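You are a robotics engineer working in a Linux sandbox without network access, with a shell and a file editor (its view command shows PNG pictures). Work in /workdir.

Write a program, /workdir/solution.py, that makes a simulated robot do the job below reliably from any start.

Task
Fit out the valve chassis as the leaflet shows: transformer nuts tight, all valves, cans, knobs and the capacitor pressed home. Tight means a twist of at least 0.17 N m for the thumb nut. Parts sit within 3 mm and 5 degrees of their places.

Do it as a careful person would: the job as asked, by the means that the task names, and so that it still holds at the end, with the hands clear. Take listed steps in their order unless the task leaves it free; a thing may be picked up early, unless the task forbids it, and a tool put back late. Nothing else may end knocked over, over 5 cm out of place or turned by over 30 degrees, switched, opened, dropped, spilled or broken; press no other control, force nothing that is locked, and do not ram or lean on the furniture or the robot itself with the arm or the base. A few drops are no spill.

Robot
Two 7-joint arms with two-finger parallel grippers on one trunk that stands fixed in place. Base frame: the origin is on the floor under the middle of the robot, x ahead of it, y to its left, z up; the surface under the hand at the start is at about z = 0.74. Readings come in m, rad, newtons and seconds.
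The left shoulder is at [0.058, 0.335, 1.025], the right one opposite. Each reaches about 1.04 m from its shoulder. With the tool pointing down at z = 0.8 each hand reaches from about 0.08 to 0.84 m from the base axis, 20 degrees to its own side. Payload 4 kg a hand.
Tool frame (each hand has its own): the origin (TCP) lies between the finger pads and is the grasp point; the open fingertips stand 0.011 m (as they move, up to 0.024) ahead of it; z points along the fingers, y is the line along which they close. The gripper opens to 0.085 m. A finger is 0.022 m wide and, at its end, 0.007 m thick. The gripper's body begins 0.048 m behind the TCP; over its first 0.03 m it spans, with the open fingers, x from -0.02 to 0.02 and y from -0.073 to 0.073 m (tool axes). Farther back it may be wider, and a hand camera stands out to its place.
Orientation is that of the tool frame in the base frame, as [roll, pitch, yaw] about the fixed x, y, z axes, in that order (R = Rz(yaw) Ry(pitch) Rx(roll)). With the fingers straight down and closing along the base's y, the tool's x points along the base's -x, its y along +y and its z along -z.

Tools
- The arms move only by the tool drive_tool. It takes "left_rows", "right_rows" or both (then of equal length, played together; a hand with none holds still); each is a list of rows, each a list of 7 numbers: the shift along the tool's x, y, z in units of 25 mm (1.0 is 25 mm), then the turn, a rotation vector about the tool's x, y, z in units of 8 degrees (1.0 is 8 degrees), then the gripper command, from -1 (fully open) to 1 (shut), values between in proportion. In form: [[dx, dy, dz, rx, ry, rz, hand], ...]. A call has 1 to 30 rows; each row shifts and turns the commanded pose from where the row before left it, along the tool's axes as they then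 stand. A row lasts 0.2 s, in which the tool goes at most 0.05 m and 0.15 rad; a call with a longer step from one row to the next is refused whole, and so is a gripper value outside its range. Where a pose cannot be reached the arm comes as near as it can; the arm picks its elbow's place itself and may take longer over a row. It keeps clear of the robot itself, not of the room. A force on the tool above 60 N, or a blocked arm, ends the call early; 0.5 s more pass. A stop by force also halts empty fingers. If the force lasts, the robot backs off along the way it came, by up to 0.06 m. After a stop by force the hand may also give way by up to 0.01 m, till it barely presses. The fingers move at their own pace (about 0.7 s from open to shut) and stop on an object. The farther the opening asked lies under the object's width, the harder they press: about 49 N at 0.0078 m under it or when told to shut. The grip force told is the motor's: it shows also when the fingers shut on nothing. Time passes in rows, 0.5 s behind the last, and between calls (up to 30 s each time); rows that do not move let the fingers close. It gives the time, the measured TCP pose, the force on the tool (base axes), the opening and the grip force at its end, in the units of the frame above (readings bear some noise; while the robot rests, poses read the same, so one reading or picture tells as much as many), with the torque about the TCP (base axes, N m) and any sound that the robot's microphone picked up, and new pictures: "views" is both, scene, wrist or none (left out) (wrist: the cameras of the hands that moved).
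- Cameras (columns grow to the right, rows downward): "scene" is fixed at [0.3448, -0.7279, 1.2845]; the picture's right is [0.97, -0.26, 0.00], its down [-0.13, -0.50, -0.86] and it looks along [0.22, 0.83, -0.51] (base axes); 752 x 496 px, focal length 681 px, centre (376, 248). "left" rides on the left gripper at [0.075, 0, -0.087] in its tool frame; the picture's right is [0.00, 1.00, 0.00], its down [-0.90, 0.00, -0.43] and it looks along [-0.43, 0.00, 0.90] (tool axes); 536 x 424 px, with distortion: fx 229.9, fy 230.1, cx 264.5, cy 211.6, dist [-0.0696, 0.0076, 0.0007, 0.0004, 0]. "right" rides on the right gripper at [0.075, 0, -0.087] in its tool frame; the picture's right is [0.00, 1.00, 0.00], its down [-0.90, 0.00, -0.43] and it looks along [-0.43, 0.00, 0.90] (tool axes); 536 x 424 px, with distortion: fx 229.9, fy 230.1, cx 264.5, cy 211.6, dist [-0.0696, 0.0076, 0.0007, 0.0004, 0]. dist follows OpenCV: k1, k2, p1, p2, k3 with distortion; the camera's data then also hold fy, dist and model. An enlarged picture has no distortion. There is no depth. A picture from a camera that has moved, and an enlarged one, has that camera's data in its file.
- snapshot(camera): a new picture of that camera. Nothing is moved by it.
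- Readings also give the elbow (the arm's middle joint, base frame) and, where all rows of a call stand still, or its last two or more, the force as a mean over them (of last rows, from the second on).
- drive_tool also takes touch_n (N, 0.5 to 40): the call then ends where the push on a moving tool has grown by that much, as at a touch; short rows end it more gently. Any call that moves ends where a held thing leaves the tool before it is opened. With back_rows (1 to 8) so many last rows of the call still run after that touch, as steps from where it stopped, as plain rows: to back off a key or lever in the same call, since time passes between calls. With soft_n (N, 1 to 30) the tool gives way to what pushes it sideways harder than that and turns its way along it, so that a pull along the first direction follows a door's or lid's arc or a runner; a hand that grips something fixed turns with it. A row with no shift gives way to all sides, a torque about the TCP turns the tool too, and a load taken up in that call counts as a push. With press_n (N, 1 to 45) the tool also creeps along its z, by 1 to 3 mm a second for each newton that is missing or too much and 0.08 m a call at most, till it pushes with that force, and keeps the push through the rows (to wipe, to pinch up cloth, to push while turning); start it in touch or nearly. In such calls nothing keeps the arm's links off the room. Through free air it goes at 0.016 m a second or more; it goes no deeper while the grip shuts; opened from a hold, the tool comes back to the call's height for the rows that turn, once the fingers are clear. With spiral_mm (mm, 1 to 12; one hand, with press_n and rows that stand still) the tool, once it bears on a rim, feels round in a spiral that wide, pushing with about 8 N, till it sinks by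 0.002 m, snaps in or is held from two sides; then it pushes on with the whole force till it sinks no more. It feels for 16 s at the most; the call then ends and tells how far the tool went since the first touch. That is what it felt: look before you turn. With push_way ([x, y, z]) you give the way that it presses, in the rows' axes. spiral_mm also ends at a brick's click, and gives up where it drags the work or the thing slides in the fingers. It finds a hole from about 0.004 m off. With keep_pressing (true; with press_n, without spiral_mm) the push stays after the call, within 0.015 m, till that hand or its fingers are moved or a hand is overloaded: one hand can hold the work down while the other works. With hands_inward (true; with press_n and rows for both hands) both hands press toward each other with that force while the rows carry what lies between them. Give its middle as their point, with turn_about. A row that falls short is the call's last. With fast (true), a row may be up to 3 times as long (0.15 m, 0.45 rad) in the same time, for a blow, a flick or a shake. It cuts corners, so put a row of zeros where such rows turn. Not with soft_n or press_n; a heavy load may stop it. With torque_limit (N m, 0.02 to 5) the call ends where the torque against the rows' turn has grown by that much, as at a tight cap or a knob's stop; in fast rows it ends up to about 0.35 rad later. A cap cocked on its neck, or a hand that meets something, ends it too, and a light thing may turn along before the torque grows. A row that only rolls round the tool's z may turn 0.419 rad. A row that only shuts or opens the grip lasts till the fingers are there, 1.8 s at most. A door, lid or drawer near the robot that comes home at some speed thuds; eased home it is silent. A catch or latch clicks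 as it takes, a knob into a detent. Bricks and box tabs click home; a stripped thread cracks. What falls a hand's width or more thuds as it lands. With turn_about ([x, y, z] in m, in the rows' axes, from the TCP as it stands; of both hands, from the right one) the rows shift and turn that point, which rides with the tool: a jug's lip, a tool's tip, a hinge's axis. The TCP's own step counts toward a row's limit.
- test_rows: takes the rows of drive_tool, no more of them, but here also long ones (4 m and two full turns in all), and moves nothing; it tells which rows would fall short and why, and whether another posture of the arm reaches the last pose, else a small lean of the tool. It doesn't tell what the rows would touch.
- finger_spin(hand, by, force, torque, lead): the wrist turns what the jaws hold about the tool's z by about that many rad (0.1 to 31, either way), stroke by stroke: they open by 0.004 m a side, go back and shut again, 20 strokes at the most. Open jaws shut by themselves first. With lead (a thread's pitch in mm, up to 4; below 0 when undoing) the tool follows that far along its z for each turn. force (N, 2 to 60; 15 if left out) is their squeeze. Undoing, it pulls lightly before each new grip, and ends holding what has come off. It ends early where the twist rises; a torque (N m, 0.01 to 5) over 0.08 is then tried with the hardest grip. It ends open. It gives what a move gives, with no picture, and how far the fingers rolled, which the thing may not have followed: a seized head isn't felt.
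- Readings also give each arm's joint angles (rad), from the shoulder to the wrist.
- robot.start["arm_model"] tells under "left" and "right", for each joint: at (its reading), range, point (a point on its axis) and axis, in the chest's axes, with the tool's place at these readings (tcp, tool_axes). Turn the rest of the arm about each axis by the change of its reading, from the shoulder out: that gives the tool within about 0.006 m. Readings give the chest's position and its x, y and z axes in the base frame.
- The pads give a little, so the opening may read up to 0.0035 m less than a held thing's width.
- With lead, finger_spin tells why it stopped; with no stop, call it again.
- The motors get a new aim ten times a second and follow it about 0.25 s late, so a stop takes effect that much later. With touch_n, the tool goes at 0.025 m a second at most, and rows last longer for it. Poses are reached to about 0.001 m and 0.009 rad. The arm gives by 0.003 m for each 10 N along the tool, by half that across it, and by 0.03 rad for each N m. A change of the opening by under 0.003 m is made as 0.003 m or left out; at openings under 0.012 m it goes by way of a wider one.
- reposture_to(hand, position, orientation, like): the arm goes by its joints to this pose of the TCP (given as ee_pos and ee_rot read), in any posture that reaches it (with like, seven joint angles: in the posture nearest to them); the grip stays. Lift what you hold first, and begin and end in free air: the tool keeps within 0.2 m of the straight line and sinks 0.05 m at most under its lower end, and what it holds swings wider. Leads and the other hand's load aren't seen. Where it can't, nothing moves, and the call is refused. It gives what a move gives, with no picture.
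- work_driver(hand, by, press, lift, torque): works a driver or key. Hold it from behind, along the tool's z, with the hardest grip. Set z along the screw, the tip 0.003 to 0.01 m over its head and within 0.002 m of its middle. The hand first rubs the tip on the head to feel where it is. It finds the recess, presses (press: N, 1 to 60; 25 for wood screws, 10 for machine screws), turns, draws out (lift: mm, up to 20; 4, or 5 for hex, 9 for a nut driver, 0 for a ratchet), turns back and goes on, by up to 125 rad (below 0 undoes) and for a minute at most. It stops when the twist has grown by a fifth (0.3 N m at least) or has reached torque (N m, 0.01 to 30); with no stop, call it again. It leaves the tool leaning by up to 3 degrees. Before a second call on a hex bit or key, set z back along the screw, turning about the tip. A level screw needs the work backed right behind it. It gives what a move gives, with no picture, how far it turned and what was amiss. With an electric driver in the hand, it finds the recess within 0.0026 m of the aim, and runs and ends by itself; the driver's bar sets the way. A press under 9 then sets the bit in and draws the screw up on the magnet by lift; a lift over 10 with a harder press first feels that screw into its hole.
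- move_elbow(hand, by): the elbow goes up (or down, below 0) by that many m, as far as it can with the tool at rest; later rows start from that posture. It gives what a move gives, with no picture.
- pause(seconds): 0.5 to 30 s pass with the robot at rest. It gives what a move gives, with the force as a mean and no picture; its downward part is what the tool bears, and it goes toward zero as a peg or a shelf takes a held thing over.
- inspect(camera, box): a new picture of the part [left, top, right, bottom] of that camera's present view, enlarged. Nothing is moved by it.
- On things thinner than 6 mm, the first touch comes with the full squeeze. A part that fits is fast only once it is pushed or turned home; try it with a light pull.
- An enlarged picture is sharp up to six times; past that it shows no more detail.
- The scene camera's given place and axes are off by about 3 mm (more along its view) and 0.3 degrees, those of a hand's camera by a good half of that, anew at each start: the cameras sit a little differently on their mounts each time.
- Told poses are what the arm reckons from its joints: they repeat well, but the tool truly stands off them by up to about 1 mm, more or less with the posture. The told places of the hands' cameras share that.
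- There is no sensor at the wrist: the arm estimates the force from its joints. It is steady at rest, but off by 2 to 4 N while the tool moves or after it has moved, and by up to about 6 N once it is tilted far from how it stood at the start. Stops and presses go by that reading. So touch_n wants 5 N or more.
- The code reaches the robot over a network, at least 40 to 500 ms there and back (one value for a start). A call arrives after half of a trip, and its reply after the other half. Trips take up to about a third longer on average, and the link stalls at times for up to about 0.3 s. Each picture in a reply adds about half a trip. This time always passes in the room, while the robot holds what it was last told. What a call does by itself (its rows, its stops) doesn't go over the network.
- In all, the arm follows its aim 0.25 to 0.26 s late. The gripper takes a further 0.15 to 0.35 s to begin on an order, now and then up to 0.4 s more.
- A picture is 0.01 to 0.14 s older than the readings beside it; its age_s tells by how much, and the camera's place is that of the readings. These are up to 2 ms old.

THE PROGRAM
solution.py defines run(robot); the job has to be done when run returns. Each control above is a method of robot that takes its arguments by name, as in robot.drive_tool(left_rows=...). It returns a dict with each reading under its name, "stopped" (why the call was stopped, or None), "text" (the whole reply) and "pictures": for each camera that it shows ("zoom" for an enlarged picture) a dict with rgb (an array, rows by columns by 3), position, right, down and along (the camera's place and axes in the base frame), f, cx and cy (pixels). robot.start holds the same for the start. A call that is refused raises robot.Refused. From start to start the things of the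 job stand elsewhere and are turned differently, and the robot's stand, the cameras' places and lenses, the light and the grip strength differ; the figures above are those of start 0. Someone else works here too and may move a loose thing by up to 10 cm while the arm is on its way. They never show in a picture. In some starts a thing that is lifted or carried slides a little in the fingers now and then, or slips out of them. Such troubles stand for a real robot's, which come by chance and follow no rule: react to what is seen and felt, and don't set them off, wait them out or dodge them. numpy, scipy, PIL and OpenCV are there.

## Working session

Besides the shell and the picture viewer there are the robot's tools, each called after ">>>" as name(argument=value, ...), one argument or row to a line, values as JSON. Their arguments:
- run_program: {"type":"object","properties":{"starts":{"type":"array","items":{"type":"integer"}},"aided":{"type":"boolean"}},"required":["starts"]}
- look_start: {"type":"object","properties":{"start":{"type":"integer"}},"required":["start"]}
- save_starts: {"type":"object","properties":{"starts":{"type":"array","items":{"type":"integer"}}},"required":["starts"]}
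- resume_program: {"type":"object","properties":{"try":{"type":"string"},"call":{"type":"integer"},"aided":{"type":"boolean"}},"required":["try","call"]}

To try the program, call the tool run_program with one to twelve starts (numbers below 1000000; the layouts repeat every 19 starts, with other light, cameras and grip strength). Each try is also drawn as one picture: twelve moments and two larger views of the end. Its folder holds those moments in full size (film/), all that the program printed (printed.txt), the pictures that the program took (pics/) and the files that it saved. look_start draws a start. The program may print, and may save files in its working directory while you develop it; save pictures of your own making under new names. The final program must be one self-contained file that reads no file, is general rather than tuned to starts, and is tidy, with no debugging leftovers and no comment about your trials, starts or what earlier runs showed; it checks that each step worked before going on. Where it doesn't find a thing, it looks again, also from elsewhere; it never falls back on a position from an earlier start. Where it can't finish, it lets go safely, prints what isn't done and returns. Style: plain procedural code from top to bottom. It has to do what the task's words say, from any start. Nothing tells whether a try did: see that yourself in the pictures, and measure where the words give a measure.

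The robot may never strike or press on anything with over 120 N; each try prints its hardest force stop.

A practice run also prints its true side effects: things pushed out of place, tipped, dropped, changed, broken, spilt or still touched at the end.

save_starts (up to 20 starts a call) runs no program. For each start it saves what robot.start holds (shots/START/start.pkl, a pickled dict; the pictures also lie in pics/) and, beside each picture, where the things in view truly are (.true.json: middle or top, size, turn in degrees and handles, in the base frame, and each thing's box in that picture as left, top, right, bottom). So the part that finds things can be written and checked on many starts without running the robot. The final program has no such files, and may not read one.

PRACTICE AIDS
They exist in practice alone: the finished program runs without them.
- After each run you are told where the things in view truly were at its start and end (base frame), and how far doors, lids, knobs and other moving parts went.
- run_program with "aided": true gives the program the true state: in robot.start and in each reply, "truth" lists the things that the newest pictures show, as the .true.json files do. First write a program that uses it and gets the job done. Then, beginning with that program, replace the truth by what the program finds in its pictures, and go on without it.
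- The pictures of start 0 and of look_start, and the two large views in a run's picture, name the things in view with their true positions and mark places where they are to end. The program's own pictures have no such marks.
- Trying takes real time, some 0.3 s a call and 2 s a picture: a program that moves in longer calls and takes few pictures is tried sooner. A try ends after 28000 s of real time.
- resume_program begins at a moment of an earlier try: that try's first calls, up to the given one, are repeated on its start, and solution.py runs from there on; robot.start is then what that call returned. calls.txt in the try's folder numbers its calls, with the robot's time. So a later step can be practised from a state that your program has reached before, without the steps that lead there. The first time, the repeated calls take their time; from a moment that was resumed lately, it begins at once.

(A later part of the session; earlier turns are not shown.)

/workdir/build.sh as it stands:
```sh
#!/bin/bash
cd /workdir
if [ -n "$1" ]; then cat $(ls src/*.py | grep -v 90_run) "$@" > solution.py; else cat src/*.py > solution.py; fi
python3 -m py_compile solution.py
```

```bash
cd /workdir && cat src/50_look.py src/60_plan.py
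```

```text
# ---------------------------------------------------------------- looking

def look(job, hand, point, zoom=2.0):
    """An enlarged picture round a point."""
    position, axes = pose_of(job, hand)
    local = ((point - position) @ axes - CAMERA_AT) @ CAMERA_AXES
    half = np.round(PICTURE_SIZE / 2 / zoom)
    middle = np.round(np.clip(local[:2] / local[2] * FOCAL + PICTURE_SIZE / 2, half, PICTURE_SIZE - half))
    reply = job.robot.inspect(camera=hand, box=np.r_[middle - half, middle + half].astype(int).tolist())
    return make_view(reply["pictures"]["zoom"], hand, job.mount[hand])


def viewpoint(hand, spot, distance, roll=0.0):
    """A pose from which the hand's camera sees a spot past the fingers, as nearly from above as the arm allows."""
    outward = unit((spot - SHOULDER[hand]) * [1, 1, 0])
    poses = []
    for lean in np.radians([0, -7, 7, -14, 14, 21, 28, 35]):
        axes = turn(lean * np.cross(outward, UP)) @ tool_axes(yawed(roll) @ outward, -UP)
        poses.append((spot - axes @ (distance * unit([-0.12, 0, 1]) + CAMERA_AT), axes))
    return min(poses, key=lambda pose: max(strain(hand, pose), 0.8))


def sweep(job):
    """Pictures of the whole bench, taken with both hands, from other spots each time."""
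    ahead, aside = [(0, 0), (0.04, -0.06), (-0.03, 0.04)][job.sweeps % 3]
    job.sweeps += 1
    views = []
    for i, y in enumerate((0.55, 0.35, 0.15)):
        for x in (0.42, 0.62, 0.82)[::(-1) ** i]:
            spots = {"left": np.array([x + ahead, min(y + aside, 0.55), TABLE]),
                     "right": np.array([x + ahead, y + aside - 0.6, TABLE])}
            travel(job, {hand: viewpoint(hand, spots[hand], 0.36) for hand in HANDS}, LOOK_SLACK)
            views += [look(job, hand, spots[hand]) for hand in HANDS]
    return views


def calibration_views(job):
    """The chassis seen by each hand with its wrist rolled both ways, which shows how the camera sits."""
    views = []
    for hand in HANDS:
        spots = [spot_on(job.chassis, x, 0, PLATE) for x in (-40, 40)]
        spot = min(spots, key=lambda spot: np.linalg.norm(spot - SHOULDER[hand]))
        for roll in (1.9, -1.9):
            send(job, hand, viewpoint(hand, spot, 0.27, roll), LOOK_SLACK)
            views.append(look(job, hand, spot))
    return views


def survey(job):
    """Find the chassis, what stands round it and all loose parts anew."""
    job.opening = dict.fromkeys(HANDS, 0.06)
    views = sweep(job)
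    locate_chassis(job, views)
    find_bench(job, views)
    if not job.calibrated:
        views += calibration_views(job)
        for reach in (0.008, 0.003):
            job.calibrated = fit_chassis(job, views, reach, calibrate=True) > 15
    for kind in RACK_HOLES:
        found = find_large(views, kind, SHAPES[kind].length, fixtures(job))
        if found.fit > 0.5:
            tops = views_of(views, found, fixtures(job), 3, 900, 0.14)
            job.furniture.append(refine(tops, found, 0.006, (1, 0.5, 0.25)))
    job.loose = find_parts(job, views)


def find_chassis_again(job, hand):
    """Look with the free hand all round the place where the chassis was last seen."""
    spots = [spot_on(job.chassis, x, 0, PLATE) for x in (-110, 0, 110)]
    views = []
    for spot in spots:
        send(job, hand, viewpoint(hand, spot, 0.36), LOOK_SLACK)
        views.append(look(job, hand, spot))
    locate_chassis(job, views)


def look_closely(job, hand, part):
    """Check a part from near by, and correct its place and its turn. Gives the picture."""
    view = look(job, hand, part.centre)
    known = fixtures(job) + [other for other in job.loose if other is not part]
    tops = views_of([view], part, known, 1, 1500)
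    found = refine(tops, part, 0.015, (9, 5, 3, 1.5, 0.7) if has_heading(part) else ())
    if part.kind in FLAT_PARTS:
        found = right_way_up(view, known, found)
    in_place = np.linalg.norm(found.centre - part.centre) < 0.006
    if found.fit < (0.3 if in_place else 0.45) - 0.12 * on_chassis(job, part) - 0.08 * times_missed(job, part):
        job.ghosts.append(part)
        raise Trouble(f"the {part.kind} is no longer where it was")
    found = refine(tops, right_way_round([view], known, found), 0.005, (1.5, 0.7) if has_heading(found) else ())
    part.centre, part.axes = found.centre, found.axes
    return view


def look_at_end(job, hand, can):
    """Find out which end of a lying can or flat part is its base, by a slanting look at the end that shows best."""
    model, solids, options = SHAPES[can.kind], obstacles(job, can), []
    for way, aside in product((can, flipped(can)), (0, -0.3, 0.3, -0.6, 0.6)):
        axis = way.axes[:, 2]
        sight, end = unit(0.5 * axis + aside * np.cross(UP, axis) - UP), can.centre - axis * model.length / 2
        hidden = max(0.008 - clearance(end - np.linspace(0.002, 0.15, 30)[:, None] * sight, solids), 0)
        for angle, back in product(np.radians(np.arange(0, 360, 30)), (0.15, 0.45)):
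            axes = tool_axes(heading(angle), sight) @ turn([0, back, 0])
            pose = end - 0.24 * sight - axes @ CAMERA_AT, axes
            cost = 10 * strain(hand, pose) ** 4 + 1000 * hidden + abs(aside) + apart(job.aim[hand], pose)[1]
            options.append((cost, pose, way))
    options.sort(key=lambda option: option[0])
    _, pose, way = next((option for option in options if room_at(solids, [option[1]], FULL_OPEN) > 0.02), options[0])
    can.axes = way.axes
    send(job, hand, pose, LOOK_SLACK)
    view = look_closely(job, hand, can)
    if can.kind not in FLAT_PARTS and not base_shows(view, can):
        can.centre, can.axes = can.centre + can.axes[:, 2] * 0.0065 * (model.pins > 0), flipped(can).axes


# ---------------------------------------------------------------- choosing grasps

def hold_of(part, pose):
    """A part's place in the frame of the tool that takes it. The jaws centre it and turn it square to themselves."""
    position, axes = pose
    own = axes.T @ part.axes
    if part.kind != "transformer" and abs(own[1, 2]) < 0.5:
        own = tool_axes(np.cross([0, 1, 0], own[:, 2]), own[:, 2])
    across = own[:, np.abs(own[1]).argmax()]
    squaring = turn(swing(across, np.round(across[1]) * np.array([0, 1, 0])))
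    return thing(part.kind, (part.centre - position) @ axes * [1, 0, 1], squaring @ own)


def carrying(hold, centre, axes):
    """The tool pose that puts a held part at this place."""
    tool = axes @ hold.axes.T
    return centre - tool @ hold.centre, tool


def carried(hold, pose):
    return thing(hold.kind, pose[0] + pose[1] @ hold.centre, pose[1] @ hold.axes)


def tipped(hold):
    """How a held part stands when the tool leans as far as it may toward righting it."""
    leaning = [tool_axes(heading(0), -UP) @ turn([0, lean, 0]) @ hold.axes for lean in (-np.pi / 4, np.pi / 4)]
    return max(leaning, key=lambda axes: axes[2, 2])


def grip_lines(part):
    """Where the jaws can close on a part: a cost, the point between them, their direction and the width there."""
    model, axis = SHAPES[part.kind], part.axes[:, 2]
    if part.kind == "transformer":
        return [(2.0 * (half > 0.03), part.centre, sign * way, 2 * half)
                for half, way in zip(solids_of(part)[0][2], part.axes.T) if abs(way[2]) < 0.5 for sign in (1, -1)]
    if not is_lying(part):
        point = part.centre + UP * (model.length / 2 - model.dome - 0.003)
        return [(0.0, point, heading(angle), 2 * model.radius) for angle in np.radians(np.arange(0, 360, 20))]
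    across = np.cross(UP, axis)
    near_base = model.length / 2 if part.kind in FLAT_PARTS else max(model.length - model.dome - 0.041, 0.01)
    places = [(0.0, near_base), (0.7, near_base + 0.007), (1.0, max(near_base - 0.012, 0.009)),
              (1.2, model.length / 2), (1.5, model.length - model.dome - 0.008)]
    lines = [(cost, part.centre + (place - model.length / 2) * axis, sign * across, 2 * model.radius)
             for (cost, place), sign in product(places, (1, -1))]
    if model.length < FULL_OPEN - 0.008:
        for aside, skew, sign in product((0, -0.004, 0.004, -0.007, 0.007), (0, -0.2, 0.2), (1, -1)):
            cost = 3.0 + 200 * abs(aside) + 8 * abs(skew)
            lines.append((cost, part.centre + aside * across, sign * yawed(skew) @ axis, model.length))
    return lines


def grasps(job, part):
    """The ways to take a part that keep the fingertips off what it rests on, the plainest first."""
    floor, ways = floor_at(job, part.centre), []
    for cost, point, closing, width in grip_lines(part):
        round_across = is_lying(part) and part.kind != "transformer" and abs(closing @ part.axes[:, 2]) < 0.5
        rolls = (0, -12, 12, -22, 22) if round_across else (0,)
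        upright = tool_axes(np.cross(UP, closing), -UP)
        for roll, pitch, slack in product(rolls, (0, -15, 15, -30, 30, -45, 45), (0.014, 0.007)):
            axes = upright @ turn([np.radians(roll), 0, 0]) @ turn([0, np.radians(pitch), 0])
            opening = min(width + slack, FULL_OPEN)
            droop = 0.011 * abs(axes[2, 0]) + (opening / 2 + 0.008) * abs(axes[2, 1])
            deep = min((point[2] - floor - 0.0015 - droop) / -axes[2, 2], 0.015 if is_lying(part) else 0.022)
            for depth, shallow in ((deep, 0.0), (0.004 if is_lying(part) else 0.6 * deep, 1.0)):
                if 0.003 <= depth <= deep:
                    pose = point + axes[:, 2] * (depth - tip_ahead(width)), axes
                    failures = sum(alike(pose, failed, 0.006, 0.15) for failed in job.failed_grasps)
                    total = cost + abs(pitch) / 25 + abs(roll) / 8 + shallow + (slack < 0.01) + 3 * failures
                    ways.append(SimpleNamespace(cost=total, pose=pose, opening=opening, width=width))
    return sorted(ways, key=lambda way: way.cost)


def crowding(room):
    return np.inf if room < 0.0015 else 4 * max(0.0, 1 - room / 0.006)


def effort(job, hand, *poses):
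    """A cost for poses near the arm's limits, or near one that it has failed to reach."""
    load = strain(hand, *poses)
    failures = sum(alike(pose, goal, 0.05, 0.3) for pose in poses for goal in job.unreached)
    return np.inf if load > 1 else 2 * load + 2 * (load > 0.96) + 3 * failures


def overreach(hand, pose, kind):
    """A cost for holding a part so far out that the arm would sag under it."""
    return 150 * apart(pose, within_reach(hand, pose, kind))[0]


def hover_rise(job, kind, place):
    """How far above its place a part has to be to pass over all that stands on the chassis."""
    highest = max([91] + [z + 500 * SHAPES[other].length for other, (_, _, z) in job.fitted])
    return (highest + 16 - place[2]) / 1000 + SHAPES[kind].length / 2


def best_placing(job, hand, hold, place):
    """The best turn, about the upright, in which a held part can be brought home; and its cost."""
    best = np.inf, None
    if hold.axes[2, 2] > (-0.999 if hold.kind == "nut" else -0.85 if hold.kind == "transformer" else -0.88):
        return best
    solids, rise = obstacles(job), hover_rise(job, hold.kind, place)
    opening = 2 * SHAPES[hold.kind].radius + 0.008 if abs(hold.axes[1, 1]) < 0.5 or hold.kind != "transformer" else 0.08
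    for angle in np.radians(np.arange(0, 360, 180 if hold.kind == "transformer" else 15)):
        pose = carrying(hold, spot_on(job.chassis, *place), job.chassis.axes @ yawed(angle))
        above = shifted(pose, (rise - 0.01) * UP)
        cost = effort(job, hand, pose, above) + overreach(hand, above, hold.kind) + 0.2 * abs(posture(hand, pose)[2])
        if cost < best[0]:
            lowest = shifted(pose, 0.006 * UP) if hold.kind == "nut" else pose
            cost += crowding(clearance(hand_points(lowest, opening), solids) - 0.001)
            best = min(best, (cost, angle), key=lambda option: option[0])
    return best


def best_receiving(job, hand, kind, taken, place):
    """The best hold from above, on a part whose lower `taken` metres lie in the other hand; and its cost."""
    model, best = SHAPES[kind], (np.inf, None)
    shaft, pads = model.length - model.dome, UP * (tip_ahead(2 * model.radius) - 0.008)
    for lean, grip in product(np.radians([0, -8, 8, -16, 16, -24, 24]), (0.026, 0.018)):
        tips = max(shaft - grip, taken + 0.011 * abs(np.sin(lean)))
        held = shaft - tips
        cost = 10 * abs(lean) + 120 * (0.026 - held)
        if cost < best[0] and held > 0.008:
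            axes = turn([0, np.pi + lean, 0])
            hold = thing(kind, pads + axes[:, 2] * (model.length / 2 - tips - 0.008), axes)
            best = min(best, (cost + best_placing(job, hand, hold, place)[0], hold), key=lambda option: option[0])
    return best


def onward(job, hand, hold, place, memo):
    """What can follow a grasp: its cost, and the hold for the other hand if the part is to be handed over."""
    slope, model = hold.axes[2, 2], SHAPES[hold.kind]
    if hold.kind not in FLAT_PARTS and -0.05 < slope < 0.75 and abs(hold.axes[1, 2]) < 0.5:
        crossing = model.length / 2 - hold.centre[0] / hold.axes[0, 2]
        key = hand, round(crossing + 0.015 + 0.01 * slope, 3)
        if key not in memo:
            memo[key] = best_receiving(job, OTHER[hand], hold.kind, key[1], place)
        return 1 + memo[key][0], memo[key][1]
    key = hand, *np.round(hold.centre, 3), *np.round(hold.axes.ravel(), 2)
    if key not in memo:
        memo[key] = best_placing(job, hand, hold, place)[0]
    return memo[key], None


def solids_round(job, part):
    """The solids near a part, but for the one that it rests on."""
    floor = floor_at(job, part.centre)
    return [solid for solid in obstacles(job, part)
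            if clearance(part.centre[None], [solid]) < 0.25 and abs(solid[0][2] + solid[2][-1] - floor) > 0.001]


def plan_pick(job, part, place):
    """The best hand and grasp for a part. Where none leads on to `place`, the part is to be put aside first."""
    solids, best, memo = solids_round(job, part), SimpleNamespace(cost=np.inf), {}
    for way in grasps(job, part):
        for hand in HANDS if way.cost < best.cost else ():
            hover, lifted = backed_off(way.pose, 0.065), shifted(way.pose, 0.025 * UP)
            distance, angle = apart(job.aim[hand], hover)
            cost = way.cost + effort(job, hand, way.pose, hover, lifted) + overreach(hand, lifted, part.kind)
            cost += min(8 * distance + 4 * angle, 1.0) + 0.1 * angle
            if cost < best.cost:
                hold = hold_of(part, way.pose)
                further, receiving = onward(job, hand, hold, place, memo) if place else (np.inf, None)
                cost += min(further, DETOUR) + (10 - 10 * tipped(hold)[2, 2] if capsized(part) else 0)
            if cost < best.cost:
                cost += crowding(clearance(hand_points(way.pose, way.opening), solids))
            if cost < best.cost:
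                best = SimpleNamespace(cost=cost, part=part, hand=hand, way=way, hover=hover, hold=hold,
                                       receiving=receiving, aside=further > DETOUR)
    return best


def plan_nudge(job, part):
    """A hand, a pose with its shut fingertips on top of a part, and the shift that gives the part most room."""
    model, solids = SHAPES[part.kind], solids_round(job, part)
    core = part.centre + np.linspace(-0.4, 0.4, 5)[:, None] * model.length * part.axes[:, 2]
    shifts = [0.035 * heading(angle) for angle in np.radians(np.arange(0, 360, 15))]
    shift = max(shifts, key=lambda shift: sum(clearance(core + share * shift, solids) for share in (0.15, 0.4, 0.8)))
    top, options = part.centre + UP * half_height(part.kind, part.axes), []
    for hand, angle, pitch in product(HANDS, np.radians(np.arange(0, 360, 20)), np.radians([0, -20, 20, -40, 40])):
        axes = tool_axes(heading(angle), -UP) @ turn([0, pitch, 0])
        pose = top - axes @ lowest_tip(axes), axes
        poses = [pose, shifted(pose, shift), shifted(pose, 0.06 * UP)]
        cost = effort(job, hand, *poses) + 3 * abs(pitch) + abs(unit(shift) @ axes[:, 1])
        options.append((cost + crowding(room_at(solids, poses, 0.0)) if cost < np.inf else cost, hand, pose))
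    cost, hand, pose = min(options, key=lambda option: option[0])
    if cost == np.inf:
        raise Trouble(f"the fingers can't get at the {part.kind}")
    return hand, pose, shift


def plan_handover(job, giver, receiving):
    """Poses for both hands, in a V low over the free bench, and the pose from which the taking hand comes in."""
    hold, taker, solids, options = job.hold[giver], OTHER[giver], obstacles(job), []
    rise = np.pi / 4 - np.arcsin(hold.axes[2, 2]) / 2
    pointing = np.array([0, SIDE[taker] * np.cos(rise), np.sin(rise)])
    axes = tool_axes(np.cross([1.0, 0, 0], pointing), pointing)
    opening, beyond_top = 2 * SHAPES[hold.kind].radius + 0.028, (SHAPES[hold.kind].dome + 0.05) * pointing
    for x, y, z in product((0.37, 0.43, 0.49, 0.55, 0.61), np.arange(-0.35, 0.31, 0.05), (0.82, 0.86, 0.9, 0.95)):
        centre = np.array([x, y, z])
        giving = min((carrying(hold, centre, axes @ yawed(angle)) for angle in (0, np.pi)),
                     key=lambda pose: pose[1][2, 2])
        taking = max((carrying(receiving, centre, axes @ yawed(angle)) for angle in (np.pi / 2, -np.pi / 2)),
                     key=lambda pose: pose[1][0, 0])
        off_chassis = clearance(np.array([[x, y, TABLE + 0.01]]), solids_of(job.chassis)[:1])
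        cost = effort(job, giver, giving) + effort(job, taker, taking, shifted(taking, beyond_top)) + 10 * z
        cost += 25 * max(0.1 - off_chassis, 0) + 10 * max(0.43 - x, 0) + 2 * np.linalg.norm(centre - job.aim[giver][0])
        options.append((cost, giving, taking))
    for cost, giving, taking in sorted(options, key=lambda option: option[0]):
        waiting = shifted(taking, beyond_top)
        if cost < np.inf and room_at(solids, [giving, backed_off(giving, 0.06), taking, waiting], opening) > 0.02:
            return giving, taking, waiting
    raise Trouble("there is no room to hand the part over")


def plan_aside(job, hand, pickers):
    """A pose that sets the held part down in the open, in easy reach of one of the `pickers`."""
    hold, solids, options = job.hold[hand], obstacles(job), []
    height, size = TABLE + half_height(hold.kind, hold.rest), np.linalg.norm(SHAPES[hold.kind].points, axis=2).max()
    for x, y in product(np.arange(0.34, 0.72, 0.03), np.arange(-0.42, 0.55, 0.03)):
        centre = np.array([x, y, height])
        free = clearance(np.array([[x, y, TABLE + 0.01]]), solids) - size
        stretch = min(abs(np.linalg.norm((centre - SHOULDER[picker])[:2]) - 0.51) for picker in pickers)
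        cost = 100 * max(0.05 - free, 0) + 100 * max(stretch - 0.15, 0) + 2 * np.linalg.norm(centre - job.aim[hand][0])
        for angle in np.radians(np.arange(0, 360, 45)) if free > 0.015 else ():
            pose = carrying(hold, centre, yawed(angle) @ hold.rest)
            turning = 0.2 * apart(job.aim[hand], pose)[1]
            options.append((cost + effort(job, hand, pose, shifted(pose, 0.05 * UP)) + turning, pose))
    opening = min(job.now[hand + "_width"] + 0.014, FULL_OPEN)
    for cost, pose in sorted(options, key=lambda option: option[0]):
        if cost < np.inf and clearance(hand_points(pose, opening), solids) > 0.008:
            return pose
    raise Trouble("there is no room to put the part down")


def pickers_for(job, kind, place):
    """The hands that can take a part from a handy spot and get it to its place."""
    if kind in FLAT_PARTS:
        axes = turn([0, np.pi, 0]) @ yawed(np.pi / 2 * (kind == "transformer"))
        hold = thing(kind, UP * (0.0255 - SHAPES[kind].length / 2), axes)
        costs = {hand: best_placing(job, hand, hold, place)[0] for hand in HANDS}
    else:
        costs = {hand: best_receiving(job, OTHER[hand], kind, 0.025, place)[0] for hand in HANDS}
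    return [hand for hand in HANDS if costs[hand] <= min(costs.values()) + 2]
```

```bash
cd /workdir && cat src/70_act.py src/90_run.py
```

```text
# ---------------------------------------------------------------- handling parts

def heard(job, sound):
    return sound in job.now.get("heard", "")


def close_on(job, hand, width):
    """Shut the jaws. Tells whether they hold something of this width; if not, they open again and back off."""
    if -0.0033 < set_grip(job, hand, 0.0) - width < 0.06 * width:
        return True
    let_go(job, hand, max(width + 0.01 - job.now[hand + "_width"], 0.006))
    glide(job, hand, backed_off(job.aim[hand], 0.05))
    return False


def feel_toward(job, hand, goal):
    """Go gently to a pose; if something is in the way, back out."""
    start = job.aim[hand]
    if glide(job, hand, goal, touch_n=10) and apart(job.aim[hand], goal)[0] > 0.004:
        glide(job, hand, start)
        raise Trouble("something is in the way of the fingers")


def take_hold(job, hand, part, rest):
    """Note how a part sits in the jaws, and how it would rest if it were put down."""
    job.hold[hand] = hold_of(part, pose_of(job, hand))
    job.hold[hand].rest = rest


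def lift(job, hand, part):
    """Raise the part in the jaws, gently. Tells whether it came up, and goes back if it proves to be fast."""
    start, most = job.aim[hand], 20 if part.kind == "transformer" else 9
    if glide(job, hand, within_reach(hand, shifted(start, 0.025 * UP), part.kind), touch_n=most):
        glide(job, hand, start)
        return False
    job.failed_grasps.pop()
    return True


def pick(job, plan, place):
    """Look at the part from above its grasp, choose the grasp again by what is seen, and take the part."""
    part = plan.part
    ends_unknown = place and is_lying(part) and not SHAPES[part.kind].dome
    for _ in range(5):
        job.opening[plan.hand] = plan.way.opening
        if ends_unknown:
            look_at_end(job, plan.hand, part)
        else:
            send(job, plan.hand, plan.hover)
            look_closely(job, plan.hand, part)
        ends_unknown, earlier, plan = False, plan, plan_pick(job, part, place)
        if plan.cost == np.inf:
            job.failed_grasps.append(earlier.way.pose)
            raise Trouble(f"there is no room for the fingers round the {part.kind}")
        if alike(job.aim[plan.hand], plan.hover, 0.025, 0.3):
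            break
    else:
        raise Trouble(f"the {part.kind} looks different each time")
    hand, pose = plan.hand, plan.way.pose
    job.opening[hand] = plan.way.opening
    job.failed_grasps.append(pose)
    glide(job, hand, backed_off(pose, 0.035))
    feel_toward(job, hand, pose)
    if not close_on(job, hand, plan.way.width):
        job.ghosts.append(part)
        raise Trouble(f"the jaws did not close on a {part.kind}")
    job.loose = [other for other in job.loose if other is not part]
    take_hold(job, hand, part, tipped(plan.hold) if capsized(part) else carried(plan.hold, pose).axes)
    return plan


def nudge(job, part):
    """Draw a hemmed-in part toward the open, with the shut fingertips lightly on top of it."""
    hand, pose, shift = plan_nudge(job, part)
    job.opening[hand] = 0.0
    send(job, hand, shifted(pose, 0.06 * UP))
    if glide(job, hand, shifted(pose, -0.008 * UP), touch_n=6) and height_above(job, hand, pose) < 0.008:
        touching = shifted(job.aim[hand], -0.003 * UP)
        drive(job, {hand: [touching] + line_to(touching, shifted(touching, shift), 0.004)}, soft_n=12)
    withdraw(job, hand, 0.05)


def put_aside(job, hand, pickers):
    """Set the held part down on the bench."""
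    hold, pose = job.hold[hand], plan_aside(job, hand, pickers)
    send(job, hand, shifted(pose, 0.03 * UP))
    glide(job, hand, shifted(pose, -0.012 * UP), touch_n=7)
    let_go(job, hand, 0.014)
    job.loose.append(carried(hold, pose))
    withdraw(job, hand, 0.05)


def hand_over(job, giver, receiving):
    """The other hand takes the part over its top. Both pairs of jaws centre it, one across the other."""
    taker, model = OTHER[giver], SHAPES[receiving.kind]
    giving, taking, waiting = plan_handover(job, giver, receiving)
    job.opening[taker] = 2 * model.radius + 0.028
    travel(job, {giver: giving, taker: waiting})
    feel_toward(job, taker, taking)
    if not close_on(job, taker, 2 * model.radius):
        raise Trouble(f"the other hand did not get hold of the {receiving.kind}")
    take_hold(job, taker, carried(job.hold[giver], pose_of(job, giver)), np.eye(3))
    let_go(job, giver, 0.02)
    glide(job, giver, backed_off(giving, 0.06))


# ---------------------------------------------------------------- fitting parts

def approach(job, hand, place):
    """Carry the held part over its place and measure the chassis from there. Gives the pose that brings it home.

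    If too little of the chassis shows there, the other hand looks for it."""
    hold = job.hold[hand]
    rise = hover_rise(job, hold.kind, place) * UP
    for looked_round in (False, True):
        angle = best_placing(job, hand, hold, place)[1]
        if angle is None:
            raise Trouble(f"the place of the {hold.kind} is out of reach")
        planned = carrying(hold, spot_on(job.chassis, *place), job.chassis.axes @ yawed(angle))
        send(job, hand, within_reach(hand, shifted(planned, rise)))
        view = look(job, hand, spot_on(job.chassis, *place[:2], PLATE), zoom=1.15)
        if fit_chassis(job, [view], 0.008, [carried(hold, pose_of(job, hand))]) >= 2 or looked_round:
            break
        find_chassis_again(job, OTHER[hand])
    home = carrying(hold, spot_on(job.chassis, *place), job.chassis.axes @ yawed(angle))
    glide(job, hand, within_reach(hand, shifted(home, rise)))
    return home


def height_above(job, hand, home):
    return job.now[hand + "_ee_pos"][2] - home[0][2]


def lower(job, hand, home, entry, force):
    """Go down till the part, which may first touch `entry` above its home, bears on something."""
    glide(job, hand, within_reach(hand, shifted(home, (entry + 0.012) * UP)))
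    glide(job, hand, shifted(home, -0.012 * UP), touch_n=force)


def push(job, hand, way, force, rows, **options):
    """Press with this force. Unless the call ends in a stop, the arm's aim is left beyond the tool by its give."""
    start = job.aim[hand]
    stopped = drive(job, {hand: [start] * rows}, press_n=force, push_way=(way @ start[1]).tolist(), **options)
    job.give = way * (0.0 if stopped else max(job.now[hand + "_force"][2], 0) / ARM_STIFFNESS)


def press(job, hand, force, rows=5):
    """Press down, slanting toward the shoulder against the arm's outward give. Tells whether something snapped in."""
    push(job, hand, unit(PRESS_SLANT * unit((SHOULDER[hand] - job.aim[hand][0]) * [1, 1, 0]) - UP), force, rows)
    return heard(job, "snap")


def withdraw(job, hand, rise):
    """Go straight up from where the tool stands."""
    start = pose_of(job, hand)
    job.aim[hand], job.give = shifted(job.aim[hand], job.give), np.zeros(3)
    drive(job, {hand: [start] + line_to(start, within_reach(hand, shifted(start, rise * UP)), 0.025)})
    job.aim[hand] = pose_of(job, hand)


def drop_over_stud(job, hand, home, entry, seated, force):
    """Lower a part over its stud, feeling round for it till the part is no more than `seated` above its home."""
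    for _ in range(3):
        lower(job, hand, home, entry, force)
        if height_above(job, hand, home) > seated:
            push(job, hand, -UP, 10, 3, spiral_mm=3)
        if height_above(job, hand, home) < seated + 0.002:
            return
        withdraw(job, hand, 0.015)
    raise Trouble(f"the {job.hold[hand].kind} does not go over its stud")


def seat_transformer(job, hand, home):
    drop_over_stud(job, hand, home, 0.046, 0.012, 12)
    let_go(job, hand, 0.01)


def set_nut_on(job, hand, home):
    """Set the nut on its stud and run it down."""
    drop_over_stud(job, hand, home, 0.011, 0.0072, 6)
    nut = carried(job.hold[hand], pose_of(job, hand))
    let_go(job, hand, 0.008)
    withdraw(job, hand, 0.003)
    job.turned = 0.0
    tighten(job, hand, nut.centre, home[1])


def tighten(job, hand, centre, axes):
    """Take a nut on its stud by its upper part, and turn it till it has run down the thread and is tight."""
    height = TABLE + 0.0906 + tip_ahead(0.025)
    feel_toward(job, hand, (np.array([*centre[:2], height]), axes))
    for _ in range(6):
        job.now = job.robot.finger_spin(hand=hand, by=20, force=15, torque=0.25, lead=0.8)
        job.aim[hand], job.opening[hand] = pose_of(job, hand), job.now[hand + "_width"]
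        job.turned += job.now["fingers rolled"]
        stop = job.now["stopped"] or ""
        if "nothing" in stop or job.opening[hand] < 0.028:
            break
        if "twist" in stop and job.turned > 15:
            return
        if "twist" in stop:
            job.now = job.robot.finger_spin(hand=hand, by=-3, force=30)
            job.aim[hand] = pose_of(job, hand)
        elif job.aim[hand][0][2] < height - 0.0045:
            glide(job, hand, shifted(job.aim[hand], (height - 0.004 - job.aim[hand][0][2]) * UP))
    let_go(job, hand, 0.034 - job.now[hand + "_width"])
    raise Trouble("the nut did not run down its stud")


def press_harder(job, hand, home):
    """Press a part that stands in its socket for longer and, if need be, with more force than the jaws can hold.

    A valve then slides up in them till the palm bears on its dome; a flat top is pressed with the fingertips."""
    part = carried(job.hold[hand], home)
    model = SHAPES[part.kind]
    if press(job, hand, GRIP_SHARE * job.now[hand + "_grip_force"], rows=10):
        return let_go(job, hand, 0.008)
    if not model.dome:
        on_top = part.centre + model.length / 2 * UP - home[1] @ lowest_tip(home[1]), home[1]
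        let_go(job, hand, 0.008)
        withdraw(job, hand, 0.02 - height_above(job, hand, on_top))
        set_grip(job, hand, 0.0)
        lower(job, hand, on_top, 0.002, 6)
        if height_above(job, hand, on_top) < -0.008:
            raise Trouble(f"the {part.kind} did not stay in its socket")
    if not heard(job, "snap") and not press(job, hand, 45, rows=15):
        raise Trouble(f"the {part.kind} does not snap in")
    if model.dome:
        let_go(job, hand, 0.008)


def press_home(job, hand, home):
    """Press the held part in. If it doesn't snap in, try all round, and press harder where it is in its socket."""
    hold, heights = job.hold[hand], []
    entry = {"screening can": 0.054, "knob": 0.011}.get(hold.kind, 0.0065)
    offsets = [np.zeros(3)] + [0.0022 * heading(angle) for angle in np.radians([0, 180, 60, 240, 120, 300])]
    offsets += [far * offset for far in (2, 3) for offset in offsets[1:3]]
    for offset in offsets * 2:
        goal = shifted(home, home[1] @ offset * [1, 1, 0])
        lower(job, hand, goal, entry, 6)
        touched, force = height_above(job, hand, home), GRIP_SHARE * job.now[hand + "_grip_force"]
        if touched < 0.03 and (heard(job, "snap") or press(job, hand, force)):
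            return let_go(job, hand, 0.008)
        heights.append(height_above(job, hand, home))
        sank = heights[-1] < max(0.001, min(max(touched, *heights[-3:]) - 0.0023, 0.011))
        lowest = len(heights) >= len(offsets) and heights[-1] < min(min(heights) + 0.0006, max(heights) - 0.001)
        if touched < 0.03 and (sank or lowest or hold.kind == "screening can"):
            return press_harder(job, hand, goal)
        if len(heights) == len(offsets) and (np.ptp(heights) < 0.001 or min(heights) > 0.03):
            break
        withdraw(job, hand, 0.01)
    raise Trouble(f"the {hold.kind} does not find its socket")


def finish_in_place(job, hand, part, kind, place):
    """A part that is fast at its place is pressed as far home as it goes; a nut has caught its thread."""
    try:
        if part.kind != kind or np.linalg.norm(part.centre - spot_on(job.chassis, *place)) > 0.012:
            raise Trouble(f"the {part.kind} does not come up")
        if kind == "nut":
            let_go(job, hand, 0.008)
            tighten(job, hand, part.centre, tool_axes(job.aim[hand][1][:, 0], -UP))
        else:
            with suppress(Trouble):
                press_harder(job, hand, job.aim[hand])
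    finally:
        if job.hold[hand]:
            let_go(job, hand, 0.008)
        withdraw(job, hand, 0.06)
    job.fitted.append((kind, place))


def install(job, hand, place):
    """Bring the held part to its place and make it fast there."""
    kind = job.hold[hand].kind
    home = approach(job, hand, place)
    try:
        {"transformer": seat_transformer, "nut": set_nut_on}.get(kind, press_home)(job, hand, home)
    finally:
        withdraw(job, hand, max(hover_rise(job, kind, place) - height_above(job, hand, home), 0.01))
    if heard(job, "pop"):
        raise Trouble(f"the {kind} came out again")
    job.fitted.append((kind, place))


# ---------------------------------------------------------------- the job

def choose_pick(job, kind, place):
    """The easiest part of this kind, or else a neighbour that has to go first; and the place that it is meant for."""
    parts = [part for part in job.loose if part.kind == kind]
    if not parts:
        raise Trouble(f"no loose {kind} is to be seen")
    in_the_way = [part for part in parts if on_chassis(job, part)]
    centres = np.array([part.centre for part in parts])
    neighbours = [other for other in job.loose if other.kind != kind and clearance(centres, solids_of(other)) < 0.06]
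    for choice, goal in ((in_the_way, place), (parts, place), (neighbours, None)):
        hopeful = [part for part in choice
                   if sum(np.linalg.norm(pose[0] - part.centre) < 0.05 for pose in job.failed_grasps) < 3]
        plans = [plan for plan in (plan_pick(job, part, goal) for part in hopeful) if plan.cost < np.inf]
        if plans:
            return min(plans, key=lambda plan: plan.cost), goal
    job.failed_grasps = []
    nudge(job, parts[0])
    raise Trouble(f"the {kind} had to be drawn into the open")


def fit_part(job, kind, place):
    """Fetch a part of this kind, by way of a handier spot if need be, and fit it at its place."""
    for _ in range(5):
        plan = pick(job, *choose_pick(job, kind, place))
        if not lift(job, plan.hand, plan.part):
            return finish_in_place(job, plan.hand, plan.part, kind, place)
        if plan.aside:
            put_aside(job, plan.hand, pickers_for(job, kind, place))
            if capsized(plan.part):
                raise Trouble(f"the {plan.part.kind} had to be tipped over")
            continue
        if plan.receiving:
            hand_over(job, plan.hand, plan.receiving)
        return install(job, OTHER[plan.hand] if plan.receiving else plan.hand, place)
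    raise Trouble(f"no grasp brings the {kind} to its place")


def free_hands(job):
    """Put down whatever the hands still hold."""
    for hand in HANDS:
        if job.hold[hand]:
            put_aside(job, hand, HANDS)


def run(robot):
    """Take the leaflet's steps one by one. After any setback, look the whole bench over and try again."""
    job = SimpleNamespace(robot=robot, now=robot.start, chassis=None, furniture=[], loose=[], fitted=[], wall=0.67,
                          ghosts=[], failed_grasps=[], unreached=[], sweeps=0, calibrated=False, give=np.zeros(3),
                          turned=0.0, mount={hand: np.zeros(6) for hand in HANDS}, hold=dict.fromkeys(HANDS),
                          opening=dict.fromkeys(HANDS, FULL_OPEN))
    job.aim = {hand: pose_of(job, hand) for hand in HANDS}
    unsure, setbacks = True, 0
    while len(job.fitted) < len(STEPS) and setbacks < 12:
        try:
            if unsure:
                free_hands(job)
                survey(job)
            fit_part(job, *STEPS[len(job.fitted)])
            unsure, setbacks = False, 0
        except (Trouble, robot.Refused) as trouble:
            print(f"Setback: {trouble}.")
            unsure, setbacks = True, setbacks + 1
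    for kind, _ in STEPS[len(job.fitted):]:
        print(f"Not done: {kind}.")
    try:
        free_hands(job)
        travel(job, {hand: parked(job, hand) for hand in HANDS})
    except (Trouble, robot.Refused) as trouble:
        print(f"The hands are not clear: {trouble}.")
```

```bash
cd /workdir && ./build.sh && awk 'length > 120' solution.py | wc -l && (python3 -m pyflakes solution.py 2>&1 | head) ; grep -nE "open\(|pickle|json|truth|import os" solution.py; python3 - <<'E'
import ast,re,collections
s=open('solution.py').read()
t=ast.parse(s)
names=[n.name for n in t.body if isinstance(n,(ast.FunctionDef,ast.ClassDef))]
for n in t.body:
    if isinstance(n,ast.Assign):
        for x in ast.walk(n.targets[0]):
            if isinstance(x,ast.Name): names.append(x.id)
    if isinstance(n,(ast.Import,ast.ImportFrom)):
        names+= [a.asname or a.name for a in n.names]
print([n for n in names if len(re.findall(r'\b'+n+r'\b',s))<2])
E
wc -l solution.py; md5sum solution.py; free -m
```

```text
0
python3.13: No module named pyflakes
[]
1786 solution.py
9e2e312ae8494573c5ed1665e5c6f4c4  solution.py
               total        used        free      shared  buff/cache   available
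Mem:            3984         371        3439          13         416        3613
Swap:              0           0           0
```

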